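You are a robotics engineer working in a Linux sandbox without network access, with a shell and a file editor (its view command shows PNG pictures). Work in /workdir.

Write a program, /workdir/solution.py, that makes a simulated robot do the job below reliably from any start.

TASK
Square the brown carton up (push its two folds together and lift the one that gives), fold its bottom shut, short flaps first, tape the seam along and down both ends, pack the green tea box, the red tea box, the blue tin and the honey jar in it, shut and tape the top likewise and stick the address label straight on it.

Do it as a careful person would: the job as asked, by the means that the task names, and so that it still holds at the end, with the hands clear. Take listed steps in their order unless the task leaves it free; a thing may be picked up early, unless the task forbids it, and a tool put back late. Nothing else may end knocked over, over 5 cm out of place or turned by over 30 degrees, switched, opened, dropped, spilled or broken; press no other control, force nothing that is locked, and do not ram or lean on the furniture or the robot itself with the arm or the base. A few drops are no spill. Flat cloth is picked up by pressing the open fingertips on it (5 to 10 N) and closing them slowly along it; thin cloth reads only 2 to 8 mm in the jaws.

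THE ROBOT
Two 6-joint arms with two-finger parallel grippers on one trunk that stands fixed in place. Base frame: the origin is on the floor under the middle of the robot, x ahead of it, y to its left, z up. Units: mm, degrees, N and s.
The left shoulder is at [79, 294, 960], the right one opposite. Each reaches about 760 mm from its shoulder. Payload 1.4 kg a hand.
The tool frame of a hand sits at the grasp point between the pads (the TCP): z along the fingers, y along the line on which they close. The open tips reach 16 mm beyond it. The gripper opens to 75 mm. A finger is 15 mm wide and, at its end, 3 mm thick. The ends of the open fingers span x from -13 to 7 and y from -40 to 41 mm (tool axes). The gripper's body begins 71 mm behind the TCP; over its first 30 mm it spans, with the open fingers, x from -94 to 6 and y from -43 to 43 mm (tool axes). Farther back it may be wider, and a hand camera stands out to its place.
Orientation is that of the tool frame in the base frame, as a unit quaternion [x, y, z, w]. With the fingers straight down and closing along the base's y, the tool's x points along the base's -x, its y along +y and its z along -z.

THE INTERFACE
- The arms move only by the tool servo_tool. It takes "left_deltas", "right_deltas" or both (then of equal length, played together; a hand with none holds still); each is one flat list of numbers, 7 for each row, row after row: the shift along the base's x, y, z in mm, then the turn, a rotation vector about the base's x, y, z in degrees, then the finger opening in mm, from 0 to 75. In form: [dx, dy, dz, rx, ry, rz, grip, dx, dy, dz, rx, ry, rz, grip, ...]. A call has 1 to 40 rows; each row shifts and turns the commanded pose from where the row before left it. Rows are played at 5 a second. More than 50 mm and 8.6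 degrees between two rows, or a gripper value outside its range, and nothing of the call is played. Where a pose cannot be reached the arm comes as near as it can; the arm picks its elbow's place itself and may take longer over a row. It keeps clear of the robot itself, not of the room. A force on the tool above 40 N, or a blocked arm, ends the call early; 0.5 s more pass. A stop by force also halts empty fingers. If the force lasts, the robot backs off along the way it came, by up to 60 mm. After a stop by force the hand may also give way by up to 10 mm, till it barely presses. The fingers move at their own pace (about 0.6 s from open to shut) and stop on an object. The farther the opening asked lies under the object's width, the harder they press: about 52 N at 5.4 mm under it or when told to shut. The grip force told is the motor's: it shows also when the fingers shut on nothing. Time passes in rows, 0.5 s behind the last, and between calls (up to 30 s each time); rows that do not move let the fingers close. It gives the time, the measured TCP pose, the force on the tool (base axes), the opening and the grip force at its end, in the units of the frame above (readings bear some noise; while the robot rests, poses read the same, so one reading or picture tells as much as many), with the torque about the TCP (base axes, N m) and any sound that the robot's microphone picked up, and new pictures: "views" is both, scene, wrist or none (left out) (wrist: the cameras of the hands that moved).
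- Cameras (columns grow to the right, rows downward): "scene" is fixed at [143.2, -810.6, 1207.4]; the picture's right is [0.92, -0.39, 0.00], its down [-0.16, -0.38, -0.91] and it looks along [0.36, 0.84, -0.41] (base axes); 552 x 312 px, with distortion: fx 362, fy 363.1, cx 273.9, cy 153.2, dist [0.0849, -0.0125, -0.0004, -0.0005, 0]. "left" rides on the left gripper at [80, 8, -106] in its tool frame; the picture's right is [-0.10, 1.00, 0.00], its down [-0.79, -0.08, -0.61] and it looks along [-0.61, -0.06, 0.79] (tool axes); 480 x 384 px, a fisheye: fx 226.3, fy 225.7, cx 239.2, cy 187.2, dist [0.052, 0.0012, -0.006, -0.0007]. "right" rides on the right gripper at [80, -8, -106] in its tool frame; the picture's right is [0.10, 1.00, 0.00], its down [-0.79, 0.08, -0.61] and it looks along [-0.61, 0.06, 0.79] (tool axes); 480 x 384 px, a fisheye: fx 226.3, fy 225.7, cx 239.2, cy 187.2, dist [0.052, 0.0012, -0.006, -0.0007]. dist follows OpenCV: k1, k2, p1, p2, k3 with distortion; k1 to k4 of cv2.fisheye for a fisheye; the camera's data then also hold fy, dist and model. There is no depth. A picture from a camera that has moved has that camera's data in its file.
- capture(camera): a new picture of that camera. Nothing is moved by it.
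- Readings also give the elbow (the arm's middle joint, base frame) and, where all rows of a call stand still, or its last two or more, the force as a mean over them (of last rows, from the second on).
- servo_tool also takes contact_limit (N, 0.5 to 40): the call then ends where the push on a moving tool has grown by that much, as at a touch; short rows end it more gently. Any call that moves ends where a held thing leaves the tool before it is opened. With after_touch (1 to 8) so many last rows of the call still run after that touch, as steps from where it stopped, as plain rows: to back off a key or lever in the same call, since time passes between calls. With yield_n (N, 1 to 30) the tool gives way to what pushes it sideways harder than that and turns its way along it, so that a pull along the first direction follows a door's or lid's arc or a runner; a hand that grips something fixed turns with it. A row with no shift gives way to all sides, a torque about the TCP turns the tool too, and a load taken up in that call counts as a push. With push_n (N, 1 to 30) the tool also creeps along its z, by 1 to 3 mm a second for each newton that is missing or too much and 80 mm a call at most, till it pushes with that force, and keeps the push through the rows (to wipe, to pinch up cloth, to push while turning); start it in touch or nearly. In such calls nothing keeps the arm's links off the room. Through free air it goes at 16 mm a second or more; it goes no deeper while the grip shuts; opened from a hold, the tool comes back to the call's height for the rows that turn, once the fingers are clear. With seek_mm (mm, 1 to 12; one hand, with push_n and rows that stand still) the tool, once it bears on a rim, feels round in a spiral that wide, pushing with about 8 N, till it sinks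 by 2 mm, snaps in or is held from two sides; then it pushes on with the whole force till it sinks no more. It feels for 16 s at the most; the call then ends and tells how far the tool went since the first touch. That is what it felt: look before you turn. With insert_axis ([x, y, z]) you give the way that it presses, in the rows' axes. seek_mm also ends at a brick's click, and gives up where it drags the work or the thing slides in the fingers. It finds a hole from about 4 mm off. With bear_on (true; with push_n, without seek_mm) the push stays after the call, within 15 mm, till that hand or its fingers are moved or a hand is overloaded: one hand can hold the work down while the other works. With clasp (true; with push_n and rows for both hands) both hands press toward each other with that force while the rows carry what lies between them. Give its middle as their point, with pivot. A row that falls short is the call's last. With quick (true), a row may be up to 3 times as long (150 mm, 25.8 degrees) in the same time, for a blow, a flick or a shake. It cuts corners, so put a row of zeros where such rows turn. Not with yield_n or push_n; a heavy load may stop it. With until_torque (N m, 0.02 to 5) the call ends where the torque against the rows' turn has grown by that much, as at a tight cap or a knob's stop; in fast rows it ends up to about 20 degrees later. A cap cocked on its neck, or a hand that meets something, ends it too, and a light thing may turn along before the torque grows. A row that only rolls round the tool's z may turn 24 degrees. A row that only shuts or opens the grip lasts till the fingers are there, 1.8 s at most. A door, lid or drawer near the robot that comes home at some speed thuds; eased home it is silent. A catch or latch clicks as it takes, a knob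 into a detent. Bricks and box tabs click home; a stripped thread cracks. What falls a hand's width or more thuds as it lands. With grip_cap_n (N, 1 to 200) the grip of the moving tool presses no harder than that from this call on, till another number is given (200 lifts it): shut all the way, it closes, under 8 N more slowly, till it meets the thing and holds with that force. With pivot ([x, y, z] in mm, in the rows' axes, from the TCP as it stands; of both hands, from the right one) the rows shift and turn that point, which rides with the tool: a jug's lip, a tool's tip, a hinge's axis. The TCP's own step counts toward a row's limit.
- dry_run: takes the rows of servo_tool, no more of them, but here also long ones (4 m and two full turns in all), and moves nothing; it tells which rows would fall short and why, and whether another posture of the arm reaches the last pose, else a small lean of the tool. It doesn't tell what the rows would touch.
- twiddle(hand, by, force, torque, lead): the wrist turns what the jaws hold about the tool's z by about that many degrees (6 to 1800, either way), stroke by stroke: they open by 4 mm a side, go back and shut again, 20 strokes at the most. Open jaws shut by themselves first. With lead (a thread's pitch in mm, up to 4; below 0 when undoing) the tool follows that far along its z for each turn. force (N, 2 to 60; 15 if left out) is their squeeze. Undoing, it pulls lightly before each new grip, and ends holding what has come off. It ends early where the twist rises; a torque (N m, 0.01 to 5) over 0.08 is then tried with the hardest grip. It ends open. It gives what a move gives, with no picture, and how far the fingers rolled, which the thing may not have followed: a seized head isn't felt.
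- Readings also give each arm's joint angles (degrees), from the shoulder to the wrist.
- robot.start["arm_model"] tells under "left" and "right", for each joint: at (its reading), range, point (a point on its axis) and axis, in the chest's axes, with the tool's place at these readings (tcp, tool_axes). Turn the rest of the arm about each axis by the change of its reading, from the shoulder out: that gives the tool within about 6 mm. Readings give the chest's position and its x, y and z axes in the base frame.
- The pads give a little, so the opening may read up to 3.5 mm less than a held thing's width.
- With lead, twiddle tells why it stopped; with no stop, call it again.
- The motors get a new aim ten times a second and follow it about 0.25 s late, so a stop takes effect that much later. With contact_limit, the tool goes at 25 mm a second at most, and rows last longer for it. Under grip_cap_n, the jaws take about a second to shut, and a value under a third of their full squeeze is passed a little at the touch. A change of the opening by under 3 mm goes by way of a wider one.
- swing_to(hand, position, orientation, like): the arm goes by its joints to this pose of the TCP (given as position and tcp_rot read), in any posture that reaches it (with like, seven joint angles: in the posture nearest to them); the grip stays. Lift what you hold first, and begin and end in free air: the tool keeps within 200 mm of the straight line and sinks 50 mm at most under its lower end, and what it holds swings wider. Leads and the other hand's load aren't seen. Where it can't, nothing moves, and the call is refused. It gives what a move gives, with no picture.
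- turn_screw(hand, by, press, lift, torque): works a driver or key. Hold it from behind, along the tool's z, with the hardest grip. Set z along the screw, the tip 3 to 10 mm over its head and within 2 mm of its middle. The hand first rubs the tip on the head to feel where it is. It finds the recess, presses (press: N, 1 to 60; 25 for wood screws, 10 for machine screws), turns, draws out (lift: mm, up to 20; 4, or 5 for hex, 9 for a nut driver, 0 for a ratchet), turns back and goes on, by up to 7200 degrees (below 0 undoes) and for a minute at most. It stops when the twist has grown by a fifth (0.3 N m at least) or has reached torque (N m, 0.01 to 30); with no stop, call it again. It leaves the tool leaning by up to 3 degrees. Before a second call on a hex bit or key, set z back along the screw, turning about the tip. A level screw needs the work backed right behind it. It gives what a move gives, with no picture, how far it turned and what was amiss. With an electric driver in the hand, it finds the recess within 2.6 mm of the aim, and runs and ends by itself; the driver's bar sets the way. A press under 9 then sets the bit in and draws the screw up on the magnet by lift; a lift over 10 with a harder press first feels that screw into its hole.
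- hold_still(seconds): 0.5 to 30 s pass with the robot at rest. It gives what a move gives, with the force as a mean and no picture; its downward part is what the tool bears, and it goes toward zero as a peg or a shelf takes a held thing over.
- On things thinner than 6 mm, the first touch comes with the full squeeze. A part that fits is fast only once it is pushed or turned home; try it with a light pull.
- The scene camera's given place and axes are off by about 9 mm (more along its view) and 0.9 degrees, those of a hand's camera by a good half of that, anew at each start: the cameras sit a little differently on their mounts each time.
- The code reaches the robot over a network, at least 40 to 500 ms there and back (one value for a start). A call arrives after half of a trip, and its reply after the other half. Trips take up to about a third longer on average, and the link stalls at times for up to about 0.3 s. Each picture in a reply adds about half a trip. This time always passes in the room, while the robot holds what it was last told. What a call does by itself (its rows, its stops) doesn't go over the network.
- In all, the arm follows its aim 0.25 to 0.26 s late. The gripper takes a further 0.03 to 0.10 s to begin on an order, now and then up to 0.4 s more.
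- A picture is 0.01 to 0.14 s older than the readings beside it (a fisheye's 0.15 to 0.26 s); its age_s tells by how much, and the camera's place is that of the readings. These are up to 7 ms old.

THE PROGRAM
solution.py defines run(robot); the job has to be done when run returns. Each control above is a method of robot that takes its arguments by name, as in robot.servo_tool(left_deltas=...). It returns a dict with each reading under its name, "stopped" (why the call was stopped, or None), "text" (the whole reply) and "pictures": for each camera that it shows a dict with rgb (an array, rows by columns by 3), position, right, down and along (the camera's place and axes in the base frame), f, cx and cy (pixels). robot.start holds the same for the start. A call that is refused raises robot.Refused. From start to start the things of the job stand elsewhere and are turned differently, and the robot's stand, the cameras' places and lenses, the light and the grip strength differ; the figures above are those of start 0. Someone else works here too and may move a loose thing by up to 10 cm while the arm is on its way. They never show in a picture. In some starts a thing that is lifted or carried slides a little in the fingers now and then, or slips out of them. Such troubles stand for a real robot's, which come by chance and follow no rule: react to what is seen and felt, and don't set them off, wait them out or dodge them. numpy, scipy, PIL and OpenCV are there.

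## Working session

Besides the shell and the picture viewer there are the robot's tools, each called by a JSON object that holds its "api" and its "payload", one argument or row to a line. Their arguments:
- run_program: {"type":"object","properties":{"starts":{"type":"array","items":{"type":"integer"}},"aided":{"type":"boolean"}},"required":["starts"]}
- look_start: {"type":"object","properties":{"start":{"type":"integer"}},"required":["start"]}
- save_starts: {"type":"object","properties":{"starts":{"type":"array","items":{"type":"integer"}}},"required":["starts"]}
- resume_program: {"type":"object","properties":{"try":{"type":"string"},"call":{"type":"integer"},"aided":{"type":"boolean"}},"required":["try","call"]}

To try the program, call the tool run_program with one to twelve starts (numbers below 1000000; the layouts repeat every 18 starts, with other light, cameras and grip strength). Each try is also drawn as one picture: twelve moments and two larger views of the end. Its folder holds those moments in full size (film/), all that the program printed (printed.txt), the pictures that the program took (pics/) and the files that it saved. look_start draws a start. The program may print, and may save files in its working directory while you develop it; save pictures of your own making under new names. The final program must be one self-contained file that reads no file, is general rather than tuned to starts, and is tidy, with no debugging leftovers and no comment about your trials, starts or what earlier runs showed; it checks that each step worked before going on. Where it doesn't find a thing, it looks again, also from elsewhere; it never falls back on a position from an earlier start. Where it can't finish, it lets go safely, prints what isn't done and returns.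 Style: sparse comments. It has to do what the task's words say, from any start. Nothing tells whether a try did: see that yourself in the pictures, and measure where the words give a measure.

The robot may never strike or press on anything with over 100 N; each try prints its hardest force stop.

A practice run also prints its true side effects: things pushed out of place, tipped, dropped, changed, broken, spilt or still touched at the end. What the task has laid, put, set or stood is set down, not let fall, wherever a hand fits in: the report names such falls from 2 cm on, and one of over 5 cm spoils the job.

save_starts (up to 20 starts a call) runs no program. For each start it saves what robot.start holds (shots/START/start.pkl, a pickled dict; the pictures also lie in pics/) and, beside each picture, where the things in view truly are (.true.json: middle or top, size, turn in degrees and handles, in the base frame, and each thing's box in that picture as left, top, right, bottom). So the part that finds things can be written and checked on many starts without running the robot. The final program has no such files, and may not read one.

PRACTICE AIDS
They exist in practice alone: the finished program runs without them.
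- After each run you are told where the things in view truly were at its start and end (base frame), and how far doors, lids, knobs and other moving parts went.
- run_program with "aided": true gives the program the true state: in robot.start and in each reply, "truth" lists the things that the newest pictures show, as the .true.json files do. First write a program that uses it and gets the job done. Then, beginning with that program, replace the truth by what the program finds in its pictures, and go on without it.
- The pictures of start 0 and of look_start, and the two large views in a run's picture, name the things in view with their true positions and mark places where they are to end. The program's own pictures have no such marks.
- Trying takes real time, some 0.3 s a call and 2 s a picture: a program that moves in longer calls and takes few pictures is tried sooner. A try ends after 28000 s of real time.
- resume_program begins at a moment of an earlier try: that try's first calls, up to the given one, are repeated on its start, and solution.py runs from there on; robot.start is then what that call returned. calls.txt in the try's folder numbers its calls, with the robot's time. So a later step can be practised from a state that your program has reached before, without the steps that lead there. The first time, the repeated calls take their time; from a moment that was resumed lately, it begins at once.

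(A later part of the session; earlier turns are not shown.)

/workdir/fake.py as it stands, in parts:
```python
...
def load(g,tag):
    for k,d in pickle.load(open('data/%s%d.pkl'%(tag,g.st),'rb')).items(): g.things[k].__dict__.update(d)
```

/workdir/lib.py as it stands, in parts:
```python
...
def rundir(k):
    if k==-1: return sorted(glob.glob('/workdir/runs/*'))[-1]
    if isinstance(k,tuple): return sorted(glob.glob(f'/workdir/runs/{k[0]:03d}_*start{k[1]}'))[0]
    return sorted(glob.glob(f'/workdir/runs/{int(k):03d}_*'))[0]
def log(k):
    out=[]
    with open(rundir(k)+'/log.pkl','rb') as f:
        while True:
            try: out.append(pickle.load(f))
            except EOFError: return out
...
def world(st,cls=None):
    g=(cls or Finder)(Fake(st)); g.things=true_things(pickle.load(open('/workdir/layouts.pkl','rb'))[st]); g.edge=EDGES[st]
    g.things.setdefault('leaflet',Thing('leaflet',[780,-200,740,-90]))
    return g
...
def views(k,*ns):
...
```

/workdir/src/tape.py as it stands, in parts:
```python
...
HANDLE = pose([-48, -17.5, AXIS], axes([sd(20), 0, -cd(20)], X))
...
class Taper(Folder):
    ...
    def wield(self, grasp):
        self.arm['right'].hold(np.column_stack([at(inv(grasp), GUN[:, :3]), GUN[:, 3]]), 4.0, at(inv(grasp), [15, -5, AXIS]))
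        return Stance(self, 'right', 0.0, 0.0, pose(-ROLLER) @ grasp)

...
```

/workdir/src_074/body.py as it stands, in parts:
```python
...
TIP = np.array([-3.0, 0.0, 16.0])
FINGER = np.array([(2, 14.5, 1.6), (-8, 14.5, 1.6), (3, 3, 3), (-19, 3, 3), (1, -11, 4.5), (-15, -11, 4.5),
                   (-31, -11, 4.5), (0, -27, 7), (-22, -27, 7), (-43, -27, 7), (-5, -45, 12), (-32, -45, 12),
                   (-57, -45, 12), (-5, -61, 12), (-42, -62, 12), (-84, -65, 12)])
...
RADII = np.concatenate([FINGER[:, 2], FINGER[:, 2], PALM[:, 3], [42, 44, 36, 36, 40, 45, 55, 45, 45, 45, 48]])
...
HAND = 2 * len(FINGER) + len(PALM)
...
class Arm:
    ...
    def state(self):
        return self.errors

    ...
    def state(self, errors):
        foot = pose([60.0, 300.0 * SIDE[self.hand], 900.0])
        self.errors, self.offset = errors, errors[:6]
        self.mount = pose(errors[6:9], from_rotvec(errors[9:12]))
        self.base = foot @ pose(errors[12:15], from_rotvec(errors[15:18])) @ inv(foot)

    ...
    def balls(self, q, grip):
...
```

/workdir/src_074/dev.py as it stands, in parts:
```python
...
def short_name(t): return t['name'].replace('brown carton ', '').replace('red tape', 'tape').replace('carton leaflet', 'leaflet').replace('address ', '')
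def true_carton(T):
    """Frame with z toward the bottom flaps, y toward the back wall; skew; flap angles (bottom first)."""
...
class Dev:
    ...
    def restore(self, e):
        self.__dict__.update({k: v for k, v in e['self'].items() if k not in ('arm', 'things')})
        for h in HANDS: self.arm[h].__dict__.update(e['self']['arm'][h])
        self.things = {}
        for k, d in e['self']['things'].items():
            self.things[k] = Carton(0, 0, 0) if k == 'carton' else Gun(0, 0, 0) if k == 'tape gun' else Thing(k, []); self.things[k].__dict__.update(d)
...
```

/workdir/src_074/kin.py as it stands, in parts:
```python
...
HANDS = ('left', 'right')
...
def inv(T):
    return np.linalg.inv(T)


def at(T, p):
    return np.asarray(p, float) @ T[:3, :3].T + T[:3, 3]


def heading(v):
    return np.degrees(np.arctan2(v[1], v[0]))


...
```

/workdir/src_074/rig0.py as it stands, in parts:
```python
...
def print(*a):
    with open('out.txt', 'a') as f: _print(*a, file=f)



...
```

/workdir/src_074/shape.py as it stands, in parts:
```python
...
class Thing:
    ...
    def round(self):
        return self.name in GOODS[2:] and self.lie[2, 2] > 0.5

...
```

```bash
cd /workdir && cat > t.py <<'E'
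from fake import *
k=(73,98); g=world(8,Dry); g.restore(pickle.load(open(glob.glob(rundir(k)+'/state*_s4.pkl')[0],'rb'))); g.wield(HANDLE)
for r in log(k):
    if 262<=r['n']<=266 or 350<=r['n']<=352:
        q={h:np.delete(r[h+'_joint angles'],2) for h in HANDS}; A,B=g.arm['left'].balls(q['left'],0),g.arm['right'].balls(q['right'],22)
        D=np.linalg.norm(A[:,None]-B,axis=-1)-g.arm['left'].radii[:,None]-g.arm['right'].radii; print(r['n'],'%.0f'%D.min(),np.unravel_index(D.argmin(),D.shape),q['right'].round(),(r['aim']['right']-q['right']).round())
print(len(RADII),HAND,len(FINGER))
k=(75,140)
p=None
for r in log(k):
    if 322<=r['n']<=358:
        K,s=true_carton({short_name(t):t for t in r['truth']})
        if K is not None:
            c=(*K[:2,3].round(),round(heading(K[:3,0])))
            if c!=p: print(r['n'],c,*[at(inv(K)@r['tool'][h],TIP).round() for h in HANDS])
            p=c
for v in views(k):
    if 324<v.n<375: print(v.n,v.things['carton'].state[:9].round())
E
python3 t.py; grep -E "^#(23[0-9]|24[0-9]) .*grasp|^#26[2-5]|why steady" runs/073_start98/out.txt | cut -c1-80; grep -E "BRING|PLANT|set |tin|== s" runs/075_start140/out.txt | tail -16 | cut -c1-100
```

```text
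262 18 (53, 60) [ 78.   0. 120.  -9. 147. -39.] [-0. -0.  0. -1. -0. -0.]
263 20 (53, 60) [ 78.   2. 121. -10. 148. -38.] [-0. -0.  0.  0. -0. -0.]
264 25 (53, 60) [ 78.   3. 123. -12. 148. -38.] [-0. -0.  1. -1. -0. -0.]
265 25 (38, 65) [ 78.   3. 124. -14. 148. -39.] [-1. -0.  1.  1.  2. -3.]
266 24 (38, 65) [ 78.   5. 126. -18. 145. -37.] [-1. -1.  1.  2.  6. -6.]
350 22 (53, 60) [ 78.   3. 124. -15. 148. -40.] [-0. -0.  0.  0. -0. -0.]
351 25 (38, 65) [ 78.   3. 125. -16. 148. -40.] [-1. -0.  1.  2.  2. -2.]
352 24 (38, 65) [ 78.   5. 128. -20. 145. -38.] [-2. -1.  1.  3.  5. -6.]
60 49 16
322 (422.0, -167.0, -55) [ -79.  -69. -110.] [ 160.  219. -233.]
323 (402.0, -138.0, -55) [ -79.  -70. -110.] [ 199.  216. -234.]
324 (396.0, -131.0, -56) [ -80.  -69. -109.] [ 212.  217. -230.]
331 (396.0, -132.0, -56) [-499. -262. -235.] [ 101.  111. -191.]
332 (396.0, -131.0, -56) [-500. -261. -233.] [ -55. -191. -111.]
333 (388.0, -133.0, -51) [-474. -307. -234.] [-130. -126.  -24.]
334 (386.0, -135.0, -51) [-472. -313. -234.] [-130. -126.  -22.]
335 (387.0, -135.0, -51) [-472. -313. -234.] [-130. -126.  -22.]
343 (386.0, -135.0, -51) [-472. -313. -235.] [208. -77. -27.]
355 (387.0, -135.0, -51) [ -69.  -86. -145.] [ 191.  228. -225.]
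357 (386.0, -135.0, -50) [ -70.  -87. -112.] [ 189.  228. -225.]
328 [ 384. -132.  793.  -56.   91.   -0.   -1.    1.   -1.]
330 [ 384. -132.  793.  -56.   91.   -0.   -1.    1.   -1.]
335 [ 384. -132.  793.  -56.   91.   -1.   -3.   -1.   -2.]
369 [ 384. -132.  793.  -56.   91.   -1.   -3.   -1.   -2.]
#235 t635 grasp 0.87 [2 1.3 1.9 1.8] dC[-0 1 -1][0 0 0] bb90 fb90 lb92 lw90 rb90
#262 t684 -122 64 [1.3 0.9 -0.3] [2 -1 -1]
#263 t686 -128 54 [1.4 0.9 -0.5] [-1 1 2]
#264 t687 -127 42 [1.2 0.9 -0.1] [-2 3 -0]
#265 t688 -122 38 [1.4 1.3 -0.2] [2 1 -1] r
#385 t1004 set [1.2 -0.2 -0.9] dC[-3 -10 -1][-0 -0 6] lw90
#407 t1050 set [-2 -2.2 -0.8] dC[-4 -6 -1][0 0 4] lw90
#414 t1067 == s7 [91 -1 -1 -0 -1] dC[-1 1 -1][-0 0 0] lw90
#433 t1107 set [2.7 -1.3 3 ]
#454 t1150 set [0.1 -0.5 -0.1] dC[-2 -2 -1][-0 0 1] lw90
#461 t1168 == s8 [90 -0 -2 0 -2] dC[-1 0 -2][0 0 0] lw90
PLANT blue tin [461 -267 740 -13] 4
#461 t1168 BRING [378 -67 -58]
#487 t1240 BRING [371 -137 -51] dC[-0 12 -3][-0 -0 -6] rw90
#509 t1282 blue tin 56.1 dC[-0 12 -3][-0 -0 -6] lw90
#511 SLID blue tin [-2 -4 21] [6 10 18]
#515 t1298 set [-13.5 4.1 -20.6] dC[-0 11 -3][-0 0 -5] rt-8 rw90
#522 t1317 == s9 [90 -2 -1 -2 -2] dC[-0 1 -2][-0 0 0] lw90
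#542 t1356 set [-0.8 -0.3 -0.5]
#566 t1406 set [-3.4 -1 -4.5] dC[1 1 -2][0 0 0] lw90
#573 t1424 == s10 [90 -2 -1 -1 -2] dC[-0 1 -2][-0 0 0] lw90
```

```bash
cd /workdir && ls && ls src && wc -l src/* && cat fin mk
```

```text
__pycache__
cal.pkl
cal1.py
cal2.py
cal3.py
chk.py
data
ed.py
exp
fake.py
fin
final_074.py
go.py
last
layouts.pkl
lib.py
mk
mont.py
old
pics
pv
runs
shots
solution.py
src
src_069
src_070
src_071
src_072
src_074
start0
sum
survey.pkl
sv.py
t.py
t2.py
t3.out
t3.py
t4.py
v
body.py
cam.py
carton.py
dev.py
find.py
job.py
kin.py
main.py
pack.py
rig.py
rig0.py
shape.py
tape.py
   124 src/body.py
   261 src/cam.py
   436 src/carton.py
   123 src/dev.py
   229 src/find.py
    65 src/job.py
   118 src/kin.py
    15 src/main.py
   215 src/pack.py
   279 src/rig.py
   169 src/rig0.py
   199 src/shape.py
   355 src/tape.py
  2588 total
#!/bin/bash
cd /workdir; cat src/{kin,body,shape,cam,rig,find,carton,tape,pack,job,main}.py | grep -vE "^ *self\.(show|trouble)\(" > ${1:-solution.py}; python3 -c "import ast,sys; ast.parse(open('${1:-solution.py}').read())"; wc -l ${1:-solution.py}
#!/bin/bash
# mk RES UPTO [file]
cd /workdir; (cat src/{kin,body,shape,cam,rig,find,carton,tape,pack,job,dev}.py; echo "RES, UPTO = $1, $2"; cat ${3:-go.py}) > solution.py; python3 -m py_compile solution.py; date +%T
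```

```bash
cd /workdir && diff -ru src_074 src | head -500
```

```text
diff -ru src_074/carton.py src/carton.py
--- src_074/carton.py	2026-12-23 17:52:33.245204218 +0000
+++ src/carton.py	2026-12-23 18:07:31.442235432 +0000
@@ -274,19 +274,23 @@
         if self.carton.roll != roll:
             raise Failed('the carton did not roll over')
 
+    def bring(self, goal):
+        """Moves the standing carton, by a long flap or, if these are half shut, by its end walls."""
+        leads = (self.lead(self.stages([*goal, 0.0], 8.0), **{h: k}) for h in HANDS for k in (BACK, FRONT))
+        gaping = self.carton.state[[5 + BACK, 5 + FRONT]].sum() < 86.0
+        best(leads if gaping else self.carries([*goal, 0.0], 12.0), 1.5)()
+
     def align(self, low):
         """Brings the standing carton to its bench, with both hands if it has also gone out of square."""
         for _ in range(3):
             goal = self.bench(self.carton, low)
-            stages = self.stages([*goal, 0.0], 8.0)
             if abs(self.carton.state[SKEW] - 90.5) > 4.0 and not self.carton.closed:
+                stages = self.stages([*goal, 0.0], 8.0)
                 for stage, skew in zip(stages[3:], (92.0, 100.0, 92.0, 91.0)):
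                     stage.state[SKEW] = skew
                 best(self.lead(stages, left=BACK, right=k) for k in (RIGHT, FRONT))()
             elif np.abs((goal - self.carton.place[:3]) * [1, 1, 3]).max() > 16.0:
-                leads = (self.lead(stages, **{h: k}) for h in HANDS for k in (BACK, FRONT))
-                gaping = self.carton.state[[5 + BACK, 5 + FRONT]].sum() < 86.0
-                best(leads if gaping else self.carries([*goal, 0.0], 12.0), 1.5)()
+                self.bring(goal)
 
     def splay(self):
         """Bends both long flaps outward, out of the way of the short ones."""
diff -ru src_074/find.py src/find.py
--- src_074/find.py	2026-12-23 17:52:33.242180107 +0000
+++ src/find.py	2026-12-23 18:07:31.441705092 +0000
@@ -89,7 +89,7 @@
 
     def __init__(self, robot):
         super().__init__(robot)
-        self.things, self.edge, self.idle = {}, None, {}
+        self.things, self.edge, self.idle, self.confirmed = {}, None, {}, None
 
     @property
     def carton(self):
@@ -192,14 +192,17 @@
 
     def unmoved(self, h, name):
         """Looks from where the hand hovers, notes the thing's place and tells whether that is much as before."""
-        before = self.things[name]
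+        before, confirmed, self.confirmed = self.things[name], self.confirmed, None
+        same = lambda thing: thing and np.abs(wrap(thing.state - before.state)).max() < 8.0
         self.jaws(h, self.grip[h], views='wrist')
         thing = self.match([self.view(h)], [before], slack(before), 0.4)
-        if thing and np.abs(wrap(thing.state - before.state)).max() < 8.0:
+        if same(thing):
             self.things[name] = thing
-            return True
-        self.review([thing or before], [h])
-        return False
+        elif before is not confirmed:
+            if same(self.review([thing or before], [h])):
+                self.confirmed = self.things[name]
+            return False
+        return True
 
     def survey(self):
         """Finds everything, and gauges both arms on it."""
diff -ru src_074/pack.py src/pack.py
--- src_074/pack.py	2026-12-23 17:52:33.242855029 +0000
+++ src/pack.py	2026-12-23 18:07:31.442561258 +0000
@@ -19,7 +19,7 @@
 class Packer(Taper):
     """Fills and labels the carton."""
 
-    load = lost = None
+    load, lost, aside = None, None, False
 
     def picking(self, h, name, pitch, leeway):
         thing = self.things[name]
@@ -100,19 +100,41 @@
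             self.things[thing.name] = upright or self.match(views, [thing], None, 0.45) or thing
         self.lost = None
 
+    def fetching(self, name):
+        stances = [self.picking(h, name, 20, 40) for h in HANDS]
+        return min(stances, key=lambda stance: stance.cost + 3.0 * (stance.hand == 'right'))
+
+    def make_way(self, name):
+        """Moves the carton aside, if that lets a hand get at the thing."""
+        carton, plans = self.carton, [(self.fetching(name).cost - 2.0, None)]
+        for way in turn(Z, np.arange(0.0, 360.0, 45.0))[:, :, 0]:
+            goal = self.spot(carton.place[:3] + 90.0 * way, [carton.placed(0, 0, 0, 0.0)], FOOT, sway=(40.0, 40.0, 8.0))
+            self.things['carton'] = carton.placed(*goal, 0.0)
+            plans.append((self.fetching(name).cost + self.brushing([self.carton]) + np.linalg.norm(goal - BENCH) / 200.0, goal))
+        self.things['carton'], goal = carton, best(plans)
+        if goal is not None:
+            self.aside = True
+            self.bring(goal)
+
     def relay(self, name, pitch):
-        """The left hand sets a thing down where the right can take it."""
-        stance = self.picking('left', name, 20, 40)
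+        """Sets a thing down where the right hand can take it as it needs to."""
+        if self.fetching(name).cost > 4.0:
+            self.make_way(name)
+        stance = self.fetching(name)
+        self.park(other(stance.hand))
         if self.pick(stance, name):
             y = stance.G[:3, 1]
             stance.G = pose(R=turn(np.cross(y, Z), -np.degrees(np.arcsin(y[2])))) @ stance.G
             thing = self.load[1].changed([0, 0, TABLE, -heading(-stance.G[:3, 0])])
             probes = [(h, lifted(T, up)[None], thing.breadth + 16, 0 * Z) for up in (HOLD, HOLD + 60) for h, T in
-                      (('left', thing.T @ stance.G), ('right', lifted(grasps(np.array([180, 0, pitch])), TABLE)))]
+                      ((stance.hand, thing.T @ stance.G), ('right', lifted(grasps(np.array([180, 0, pitch])), TABLE)))]
             x, y, yaw = self.spot([330, 30, -50], [thing], grid((-30, 30), (-20, 20), [0]), probes, (150.0, 150.0, 50.0))
             thing.state += [x, y, 0, yaw]
             self.put(stance, name, [over(thing, up) for up in (0, 25, 60)])
             self.things[name] = thing
+            if self.aside:
+                self.align(True)
+                self.aside = False
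         self.park('left')
 
     def stowing(self, name):
@@ -138,8 +160,7 @@
             berth, frames = self.stowing(name)
             pitch = np.degrees(np.arcsin(-berth.G[2, 0]))
             stance = self.picking('right', name, pitch, 10)
-            if stance.cost > 2.0:
-                self.park('right')
+            if stance.cost > 2.0 or self.aside:
                 self.relay(name, pitch)
                 continue
             self.park('left')
diff -ru src_074/rig.py src/rig.py
--- src_074/rig.py	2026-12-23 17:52:33.241783593 +0000
+++ src/rig.py	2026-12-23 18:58:32.277122230 +0000
@@ -32,6 +32,12 @@
     return 3.0 * short(room, 1.0) ** 2 + 0.2 * short(room, 2.0)
 
 
+def stride(hand, a, b):
+    """The tool's shift and turn between two sets of joint angles."""
+    A, B = chain(hand, np.array([a, b]))[0]
+    return np.array([B[:3, 3] - A[:3, 3], rotvec(B[:3, :3] @ A[:3, :3].T)])
+
+
 class Stance:
     """How a hand is held in a work frame. Called, it gives the joint angles that put a force on the frame's origin."""
 
@@ -90,10 +96,15 @@
         return self.arm[h].balls(self.q[h] if q is None else q, self.grip[h]), self.arm[h].radii
 
     def reach(self, h, T, force=(0, 0, 0), point=(0, 0, 0)):
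+        """The aim that puts the force on the point; a pose a little beyond the arm's length is drawn in."""
         arm = self.arm[h]
         q, margin = arm.solve(T)
         if margin < -1.5:
-            raise Failed(f'the {h} arm cannot reach {T[:3, 3].round()}')
+            P = chain(h, q)[1]
+            tried, margins = arm.solve(pose(np.arange(2.0, 21.0)[:, None] * unit(P[1] - P[3])) @ T)
+            if margins.max() < 0.0:
+                raise Failed(f'the {h} arm cannot reach {T[:3, 3].round()}')
+            q = tried[np.argmax(margins >= 0.0)]
         give = arm.give(q, force, point)
         return q + give / max(1.0, arm.stretch(q, give + arm.give(q, arm.weight * Z, arm.centre))) - arm.sag(q)
 
@@ -120,17 +131,19 @@
             self.play(rows[k:k + 40], dict(options, views=views if k + 40 >= len(rows) else 'none'))
 
     def play(self, rows, options):
+        sent = dict(self.sent)
         for h in rows[0]:
             arm, deltas = self.arm[h], []
-            for row in rows:
-                self.drag[h] = np.clip(self.drag[h] + 3.0 * (row[h] - self.aim[h]), -FRICTION, FRICTION)
-                q = row[h] + self.bias[h] + self.drag[h] + arm.give(row[h], arm.weight * Z, arm.centre)
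-                q = np.clip(q, LOW, HIGH)
-                A, B = chain(h, self.sent[h])[0], chain(h, q)[0]
-                deltas += [*(B[:3, 3] - A[:3, 3]), *rotvec(B[:3, :3] @ A[:3, :3].T), self.grip[h]]
-                self.aim[h], self.sent[h] = row[h], q
+            for before, row in zip([self.aim, *rows], rows):
+                self.drag[h] = np.clip(self.drag[h] + 3.0 * (row[h] - before[h]), -FRICTION, FRICTION)
+                q = np.clip(row[h] + self.bias[h] + self.drag[h] + arm.give(row[h], arm.weight * Z, arm.centre), LOW, HIGH)
+                q = sent[h] + (q - sent[h]) / max(1.0, *np.linalg.norm(stride(h, sent[h], q), axis=1) / [48.0, 8.3])
+                deltas += [*stride(h, sent[h], q).ravel(), self.grip[h]]
+                sent[h] = q
             options[h + '_deltas'] = [float(d) for d in deltas]
-        self.take(self.robot.servo_tool(**options))
+        reply = self.robot.servo_tool(**options)
+        self.aim, self.sent = {**self.aim, **rows[-1]}, sent
+        self.take(reply)
         if self.now['stopped'] or 'out of reach' in self.now['text']:
             for h in HANDS:
                 self.relax(h)
@@ -185,7 +198,8 @@
             s = np.linspace(0, along[-1], int(along[-1] / spacing) + 3)
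             q = np.column_stack([np.interp(s, along, column) for column in nodes.T])
             wanted = np.minimum(1.5, np.minimum(ends[0] + 0.08 * s, ends[1] + 0.08 * (along[-1] - s)) - 0.15)
-            return max(0.0, ((wanted - room(q)) / np.maximum(wanted, 0.5)).max()), along[-1]
+            load = arm.weight and arm.stretch(q, arm.give(q, arm.weight * Z, arm.centre)).max()
+            return max(0.0, ((wanted - room(q)) / np.maximum(wanted, 0.5)).max()) + max(0.0, load - 0.46), along[-1]
 
         best = np.linspace(start, goal, 4)
         bad, length = fault(best, 1.2)
@@ -210,6 +224,9 @@
         if grip < self.grip[h] - 8.0:
             self.move(grip=grip, **{h: self.aim[h]})
         self.move(**{h: self.route(h, goal, grip)}, **{'step': 32.0, **options}, grip=grip)
+        if np.abs(self.q[h] - self.aim[h]).max() > 12.0:
+            self.relax(h)
+            raise Failed(f'the {h} arm is off its course')
 
     def stance(self, h, marks, grip, choices=POINTING, liking=lambda R: 0.0, rivals=None, swing=False, without=('carton',)):
         """The best of the choices (tool poses in a work frame) for passing marks of (frame, force, touched boxes).
diff -ru src_074/tape.py src/tape.py
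--- src_074/tape.py	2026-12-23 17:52:33.242424625 +0000
+++ src/tape.py	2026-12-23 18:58:32.279686351 +0000
@@ -260,9 +260,10 @@
 
     def steady(self, rivals):
         """Moves the left hand from the seam to beside the tape."""
-        carton = self.carton
-        plans = [(self.stance('left', [(T, -10 * Z, carton.boxes())] * len(rivals), 0, liking=lambda R: 1 + R[:, 2, 2], rivals=rivals), T)
-                 for T in carton.T @ pose(grid((-50, -15), [52], [LID + 1]))]
+        carton, plans = self.carton, []
+        for T in carton.T @ pose(grid((-50, -15), [52], [LID + 1])):
+            marks = [(lifted(T, 20.0), 0 * Z, [])] + [(T, -10 * Z, carton.boxes())] * len(rivals)
+            plans.append((self.stance('left', marks, 0, liking=lambda R: 1 + R[:, 2, 2], rivals=[None] + rivals), T))
         stance, T = min(plans, key=lambda plan: plan[0].cost)
         self.withdraw('left')
         stance.approach(stance(lifted(T, 20.0)), stance(lifted(T, 8.0)))
@@ -343,6 +344,7 @@
         self.cut = False
         if not any(map(self.taped, (0.7, 0.3))):
             raise Failed('the tape does not run along the seam and down both ends')
+        self.things['carton'] = self.carton.folded(dict.fromkeys(range(4), 90.0))
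 
     def tidy(self):
         if self.home is not None:
```

```bash
cd /workdir && cat src/rig.py src/job.py src/main.py
```

```text
class Failed(Exception):
    """A step did not work and may be tried again."""


class Unfinished(Exception):
    """A step cannot be made good."""


FRICTION = np.array([0.13, 0.35, 0.25, 0.2, 0.2, 0.25])
ATTITUDES = np.array([turn(Z, az) @ turn(Y, 180.0 - lean) @ turn(Z, roll)
                      for lean in range(0, 91, 10)
                      for az in np.linspace(0, 360, max(1, int(34 * sd(lean))), endpoint=False)
                      for roll in range(0, 360, 20)])
POINTING = pose(R=ATTITUDES) @ pose(-TIP)


def other(hand):
    return HANDS[hand == 'left']


def short(value, wanted):
    return np.maximum(0.0, 1.0 - value / wanted)


def strain(margin):
    return 3.0 * short(margin, 9.0) ** 2 + 0.2 * short(margin, 30.0) + 3.0 * np.clip(-margin, 0.0, 3.0)


def squeeze(room):
    return 3.0 * short(room, 1.0) ** 2 + 0.2 * short(room, 2.0)


def stride(hand, a, b):
    """The tool's shift and turn between two sets of joint angles."""
    A, B = chain(hand, np.array([a, b]))[0]
    return np.array([B[:3, 3] - A[:3, 3], rotvec(B[:3, :3] @ A[:3, :3].T)])


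class Stance:
    """How a hand is held in a work frame. Called, it gives the joint angles that put a force on the frame's origin."""

    def __init__(self, rig, hand, grip, cost, G, spin=np.zeros(3)):
        self.rig, self.hand, self.grip, self.cost, self.G, self.spin = rig, hand, grip, cost, G, spin
        self.arm, self.point = rig.arm[hand], inv(G)[:3, 3]

    def __call__(self, frame, force=(0, 0, 0), share=0.0, back=0.0):
        G = pose(R=from_rotvec((np.clip(share, 0, 1) - 0.5) * self.spin)) @ self.G @ pose(-back * Z)
        return self.rig.reach(self.hand, frame @ G, force, self.point)

    def shapes(self, marks):
        return [(self.arm.balls(self.arm.solve(T @ pose(R=from_rotvec(t * self.spin)) @ self.G)[0], self.grip), self.arm.radii)
                for t, (T, _, _) in zip(np.linspace(-0.5, 0.5, len(marks)), marks)]

    def lag(self, frame):
        """How far the hand stays behind the frame, with what the gears give unread."""
        q, aim = self.rig.q[self.hand], self.rig.aim[self.hand]
        return frame[:3, 3] - at(self.arm.tool(q + 0.1 * (q - aim)), self.point)

    def lack(self, frame, *ways):
        """The further force each way which would make up for the lag in these ways."""
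        give = np.radians(self.arm.give(self.rig.q[self.hand], ways, self.point))
        return np.linalg.solve(1100.0 * give * STIFFNESS @ give.T + np.eye(len(ways)), ways @ self.lag(frame)).squeeze()

    def approach(self, far, near=None):
        self.rig.travel(self.hand, far, self.grip)
        self.rig.settle(**{self.hand: far if near is None else near})


class Rig:
    """Moves both arms along joint paths."""

    def __init__(self, robot):
        self.robot = robot
        self.arm = {h: Arm(h) for h in HANDS}
        self.take(robot.start)
        self.sent = dict(self.q)
        self.aim = dict(self.q)
        self.bias = {h: np.zeros(6) for h in HANDS}
        self.drag = {h: np.zeros(6) for h in HANDS}
        self.grip = {h: 75.0 for h in HANDS}
        self.dice = np.random.default_rng(0)

    def take(self, reply):
        self.now = reply
        self.q = {h: np.delete(reply[h + '_joint angles'], 2) for h in HANDS}

    def boxes(self, *without):
        return [STAND, MAST, TOP]

    def tool(self, h):
        return self.arm[h].tool(self.q[h])

    def shape(self, h, q=None):
        return self.arm[h].balls(self.q[h] if q is None else q, self.grip[h]), self.arm[h].radii

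    def reach(self, h, T, force=(0, 0, 0), point=(0, 0, 0)):
        """The aim that puts the force on the point; a pose a little beyond the arm's length is drawn in."""
        arm = self.arm[h]
        q, margin = arm.solve(T)
        if margin < -1.5:
            P = chain(h, q)[1]
            tried, margins = arm.solve(pose(np.arange(2.0, 21.0)[:, None] * unit(P[1] - P[3])) @ T)
            if margins.max() < 0.0:
                raise Failed(f'the {h} arm cannot reach {T[:3, 3].round()}')
            q = tried[np.argmax(margins >= 0.0)]
        give = arm.give(q, force, point)
        return q + give / max(1.0, arm.stretch(q, give + arm.give(q, arm.weight * Z, arm.centre))) - arm.sag(q)

    def move(self, step=20.0, grip=None, rest=0, **options):
        """Takes each named hand through its joint angles or poses; with both, they pass their points together."""
        paths = {h: options.pop(h) for h in HANDS if h in options}
        paths = {h: [self.aim[h]] + [p if np.ndim(p) == 1 else self.reach(h, p)
                                     for p in (path if isinstance(path, list) else [path])] for h, path in paths.items()}
        for h in paths:
            self.grip[h] = float(self.grip[h] if grip is None else grip.get(h, self.grip[h]) if isinstance(grip, dict) else grip)
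        rows = []
        for k in range(1, max(map(len, paths.values()))):
            legs = {h: (p[min(k - 1, len(p) - 1)], p[min(k, len(p) - 1)]) for h, p in paths.items()}
            count = 1
            for h, (a, b) in legs.items():
                T = chain(h, np.linspace(a, b, 9))[0]
                way = np.linalg.norm(np.diff(T[:, :3, 3], axis=0), axis=1).max() / step
                spin = np.linalg.norm(rotvec(T[1:, :3, :3] @ np.swapaxes(T[:-1, :3, :3], 1, 2)), axis=1).max() / 6.5
                count = max(count, int(np.ceil(8 * max(way, spin))), int(np.ceil(np.abs(b - a).max() / 8)))
            rows += [{h: a + (b - a) * (i + 1) / count for h, (a, b) in legs.items()} for i in range(count)]
        rows += rows[-1:] * rest
        views = options.pop('views', 'none')
        for k in range(0, len(rows), 40):
            self.play(rows[k:k + 40], dict(options, views=views if k + 40 >= len(rows) else 'none'))

    def play(self, rows, options):
        sent = dict(self.sent)
        for h in rows[0]:
            arm, deltas = self.arm[h], []
            for before, row in zip([self.aim, *rows], rows):
                self.drag[h] = np.clip(self.drag[h] + 3.0 * (row[h] - before[h]), -FRICTION, FRICTION)
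                q = np.clip(row[h] + self.bias[h] + self.drag[h] + arm.give(row[h], arm.weight * Z, arm.centre), LOW, HIGH)
                q = sent[h] + (q - sent[h]) / max(1.0, *np.linalg.norm(stride(h, sent[h], q), axis=1) / [48.0, 8.3])
                deltas += [*stride(h, sent[h], q).ravel(), self.grip[h]]
                sent[h] = q
            options[h + '_deltas'] = [float(d) for d in deltas]
        reply = self.robot.servo_tool(**options)
        self.aim, self.sent = {**self.aim, **rows[-1]}, sent
        self.take(reply)
        if self.now['stopped'] or 'out of reach' in self.now['text']:
            for h in HANDS:
                self.relax(h)
            raise Failed('a move was cut short')

    def relax(self, h):
        """Aims the arm at where it is."""
        self.aim[h] = self.sent[h] = self.q[h]
        T = chain(h, self.q[h])[0]
        with suppress(self.robot.Refused):
            self.take(self.robot.swing_to(hand=h, position=T[:3, 3].tolist(), orientation=Rot.from_matrix(T[:3, :3]).as_quat().tolist()))

    def wait(self, seconds):
        self.take(self.robot.hold_still(seconds=seconds))

    def jaws(self, h, grip, **options):
        self.move(grip=grip, rest=2, **{h: self.aim[h]}, **options)
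        return self.now[h + '_opening']

    def pinches(self, h):
        return 1.0 < self.now[h + '_opening'] < 16.0

    def holds(self, h):
        return self.now[h + '_opening'] > 16.0

    def withdraw(self, *hands, back=30.0):
        """Takes the force off the hands and draws them back along their fingers."""
        self.move(12.0, **{h: [self.q[h], self.tool(h) @ pose(-back * Z)] for h in hands})

    def settle(self, rounds=2, **goals):
        """Trims the aim in free air until the hands are where they should be."""
        goals = {h: g if np.ndim(g) == 1 else self.reach(h, g) for h, g in goals.items()}
        if any(np.abs(q - self.aim[h]).max() > 1e-6 for h, q in goals.items()):
            self.move(step=12.0, **goals)
        for _ in range(rounds):
            off = {h: q for h, q in goals.items()
                   if np.linalg.norm((self.arm[h].tool(q) - self.tool(h))[:3, 3]) > 1.2}
            for h, q in off.items():
                self.bias[h] = np.clip(self.bias[h] + q - self.q[h], -2.5, 2.5)
                self.aim[h] = self.q[h]
            if off:
                self.move(**off)

    def route(self, h, goal, grip):
        arm, start, rest, boxes = self.arm[h], self.aim[h], self.shape(other(h)), self.boxes()
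        room = lambda q: np.minimum(arm.clearance(q, grip, boxes, other=rest, wanted=16.0), arm.outreach(q) / 30.0 - 2.0)
        ends = room(np.array([start, goal]))
        weights = np.array([1.0, 1.0, 0.8, 0.5, 0.4, 0.2])

        def fault(nodes, spacing):
            along = np.concatenate([[0], np.cumsum(np.linalg.norm(np.diff(nodes, axis=0) * weights, axis=1) + 1e-6)])
            s = np.linspace(0, along[-1], int(along[-1] / spacing) + 3)
            q = np.column_stack([np.interp(s, along, column) for column in nodes.T])
            wanted = np.minimum(1.5, np.minimum(ends[0] + 0.08 * s, ends[1] + 0.08 * (along[-1] - s)) - 0.15)
            load = arm.weight and arm.stretch(q, arm.give(q, arm.weight * Z, arm.centre)).max()
            return max(0.0, ((wanted - room(q)) / np.maximum(wanted, 0.5)).max()) + max(0.0, load - 0.46), along[-1]

        best = np.linspace(start, goal, 4)
        bad, length = fault(best, 1.2)
        for k in range(900 * (bad > 0)):
            nodes = best.copy() if k % 4 else np.linspace(start, goal, 4)
            noise = self.dice.normal(size=(2, 6)) * self.dice.integers(0, 2, (2, 1)) + self.dice.normal(size=6) * (k % 3 == 0)
            nodes[1:3] = np.clip(nodes[1:3] + noise * self.dice.choice([2.0, 5.0, 12.0]) / np.sqrt(weights), LOW + 3, HIGH - 3)
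            rough = fault(nodes, 8.0)
            if 200 * rough[0] + rough[1] < 200 * bad + length:
                fine = fault(nodes, 1.2)
                if 200 * fine[0] + fine[1] < 200 * bad + length:
                    best, (bad, length) = nodes, fine
            if bad == 0 and k > 60:
                break
        if bad > 0.8:
            raise Failed(f'the {h} arm finds no free way')
        return list(best[1:])

    def travel(self, h, goal, grip=None, **options):
        goal = goal if np.ndim(goal) == 1 else self.reach(h, goal)
        grip = self.grip[h] if grip is None else grip
        if grip < self.grip[h] - 8.0:
            self.move(grip=grip, **{h: self.aim[h]})
        self.move(**{h: self.route(h, goal, grip)}, **{'step': 32.0, **options}, grip=grip)
        if np.abs(self.q[h] - self.aim[h]).max() > 12.0:
            self.relax(h)
            raise Failed(f'the {h} arm is off its course')

    def stance(self, h, marks, grip, choices=POINTING, liking=lambda R: 0.0, rivals=None, swing=False, without=('carton',)):
        """The best of the choices (tool poses in a work frame) for passing marks of (frame, force, touched boxes).

        With swing, the tool may be turned about the frame's origin, and go on turning on the way.
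        """
        arm, boxes = self.arm[h], self.boxes(*without)

        def costs(G, spin, keep):
            cost = liking(G[:, :3, :3]) + (np.linalg.norm(spin, axis=1) / 120.0) ** 2
            solved, margins, point = [], [], inv(G)[:, :3, 3]
            for t, (T, force, _) in zip(np.linspace(-0.5, 0.5, len(marks)), marks):
                q, margin = arm.solve(T @ pose(R=from_rotvec(t * spin)) @ G)
                aimed = q + arm.give(q, force, point) if np.any(force) and len(G) < 1000 else q
                margins.append(np.minimum(margin, np.minimum(aimed - LOW, HIGH - aimed).min(-1) + 2))
                solved.append((q, aimed))
            cost += strain(np.min(margins, 0)) + 20.0 * np.any(np.abs(np.diff([q for q, _ in solved], axis=0)) > 130, axis=(0, 2))
            cost += 20.0 * np.maximum(0.0, np.max([arm.stretch(q, aimed - q) for q, aimed in solved], 0) - 0.9) ** 2
            order = np.argsort(cost)[:keep]
            room = np.full(len(order), 9.0)
            for k in np.roll(np.arange(len(marks)), 1):
                (q, aimed), rival = solved[k], rivals and rivals[min(k, len(rivals) - 1)]
                room = np.minimum(room, arm.clearance(q[order], grip, boxes, marks[k][2], rival))
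                room = np.minimum(room, arm.leeway(aimed[order], grip))
                if aimed is not q and rival:
                    room = np.minimum(room, arm.clearance(aimed[order], grip, [], other=rival) + 1.0)
                total = cost[order] + squeeze(room)
                alive = np.argsort(total)[:max(40, len(order) // 3)]
                order, room, total = order[alive], room[alive], total[alive]
            return total[:8], G[order[:8]], spin[order[:8]]

        cost, G, spin = costs(choices, np.zeros((len(choices), 3)), 1200)
        for spread in (8.0, 6.0, 5.0, 4.0, 2.0) * swing:
            noise = self.dice.normal(size=(2, 15 * len(G), 3)) * spread
            noise[:, :len(G)] = 0
            cost, G, spin = costs(pose(R=from_rotvec(noise[0])) @ np.tile(G, (15, 1, 1)), np.tile(spin, (15, 1)) + 2 * noise[1], 120)
        return Stance(self, h, grip, cost[0], G[0], spin[0])

    def vantage(self, h, target, distance=280.0, towards=Z):
        """Joint angles from which the hand's camera has the target in the clear part of its picture."""
        arm = self.arm[h]
        sights = pose(target, ATTITUDES[ATTITUDES[:, 2, 2] < -0.4])
        spans = np.array([0.7, 0.85, 1.0, 1.2])
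        eyes = np.concatenate([sights @ pose(-distance * span * Z) for span in spans])
        q, margin = arm.solve(eyes @ spun(X, -21.0) @ inv(LENS[h]))
        cost = (4.0 * (1.0 + eyes[:, :3, 2] @ unit(towards)) + np.repeat(np.abs(spans - 1.0), len(sights))
                + 5.0 * short(margin, 6.0) + np.abs(q - self.aim[h]).max(1) / 250.0)
        order = np.argsort(cost)[:1500]
        room = arm.clearance(q[order], self.grip[h], self.boxes(), other=self.shape(other(h)), wanted=18.0)
        return q[order[np.argmin(cost[order] + 12.0 * short(room, 2.0))]]


class Job(Packer):
    """Takes the steps in order and tries again what goes wrong."""

    @property
    def troubles(self):
        return Failed, self.robot.Refused

    @property
    def wielding(self):
        return self.rest is not None and 'tape gun' not in self.things

    def upend(self):
        if self.carton.roll:
            self.roll()

    def turn_over(self):
        if not self.carton.closed:
            if not self.carton.roll:
                self.roll()
            self.things['carton'] = self.carton.reversed()
        self.upend()
        self.align(True)

    def steps(self):
        return ([('find the things', self.survey), ('square the carton', self.square), ('stand it on end', self.upend),
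                 ('shut the bottom', self.shut), ('tape the bottom', self.seal), ('turn the carton over', self.turn_over)]
                + [(f'pack the {name}', lambda name=name: self.stow(name)) for name in GOODS]
                + [('shut the top', self.shut), ('tape the top', self.seal), ('stick the label on', self.label),
                   ('put the tape gun back', self.tidy)])

    def let_go(self):
        """Frees both hands, puts down what they hold and takes the arms clear."""
        if self.load:
            self.put_back()
        for h in HANDS:
            with suppress(*self.troubles):
                self.move(12.0, **{h: self.q[h]})
            if self.grip[h] == 0.0 and self.now[h + '_opening'] > 1.0 and not self.arm[h].weight:
                self.jaws(h, min(75.0, self.now[h + '_opening'] + 22.0), grip_cap_n=200.0)
            with suppress(*self.troubles):
                self.withdraw(h, back=35.0)
        with suppress(*self.troubles):
            self.move(12.0, left=lifted(self.tool('left'), 50.0))
        with suppress(*self.troubles):
            self.park('left')
        if self.wielding:
            self.leave_gun()
        self.park('right', 'left')

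    def attempt(self, step):
        for tries_left in (3, 2, 1, 0):
            try:
                if tries_left < 3 and self.edge is not None:
                    self.reinspect()
                return step()
            except self.troubles:
                self.trouble(sys.exc_info()[1])
                for _ in range(3):
                    with suppress(*self.troubles):
                        self.let_go()
                        break
                if not tries_left or self.load or self.wielding:
                    raise


def run(robot):
    job = Job(robot)
    steps = job.steps()
    for k, (_, step) in enumerate(steps):
        try:
            job.attempt(step)
        except (Unfinished, *job.troubles) as trouble:
            with suppress(*job.troubles):
                job.tidy()
                steps.pop()
            print(f'Stopped: {trouble}. Not done:', ', '.join(name for name, _ in steps[k:]))
            return
    print('The carton is packed, taped and labelled.')
```

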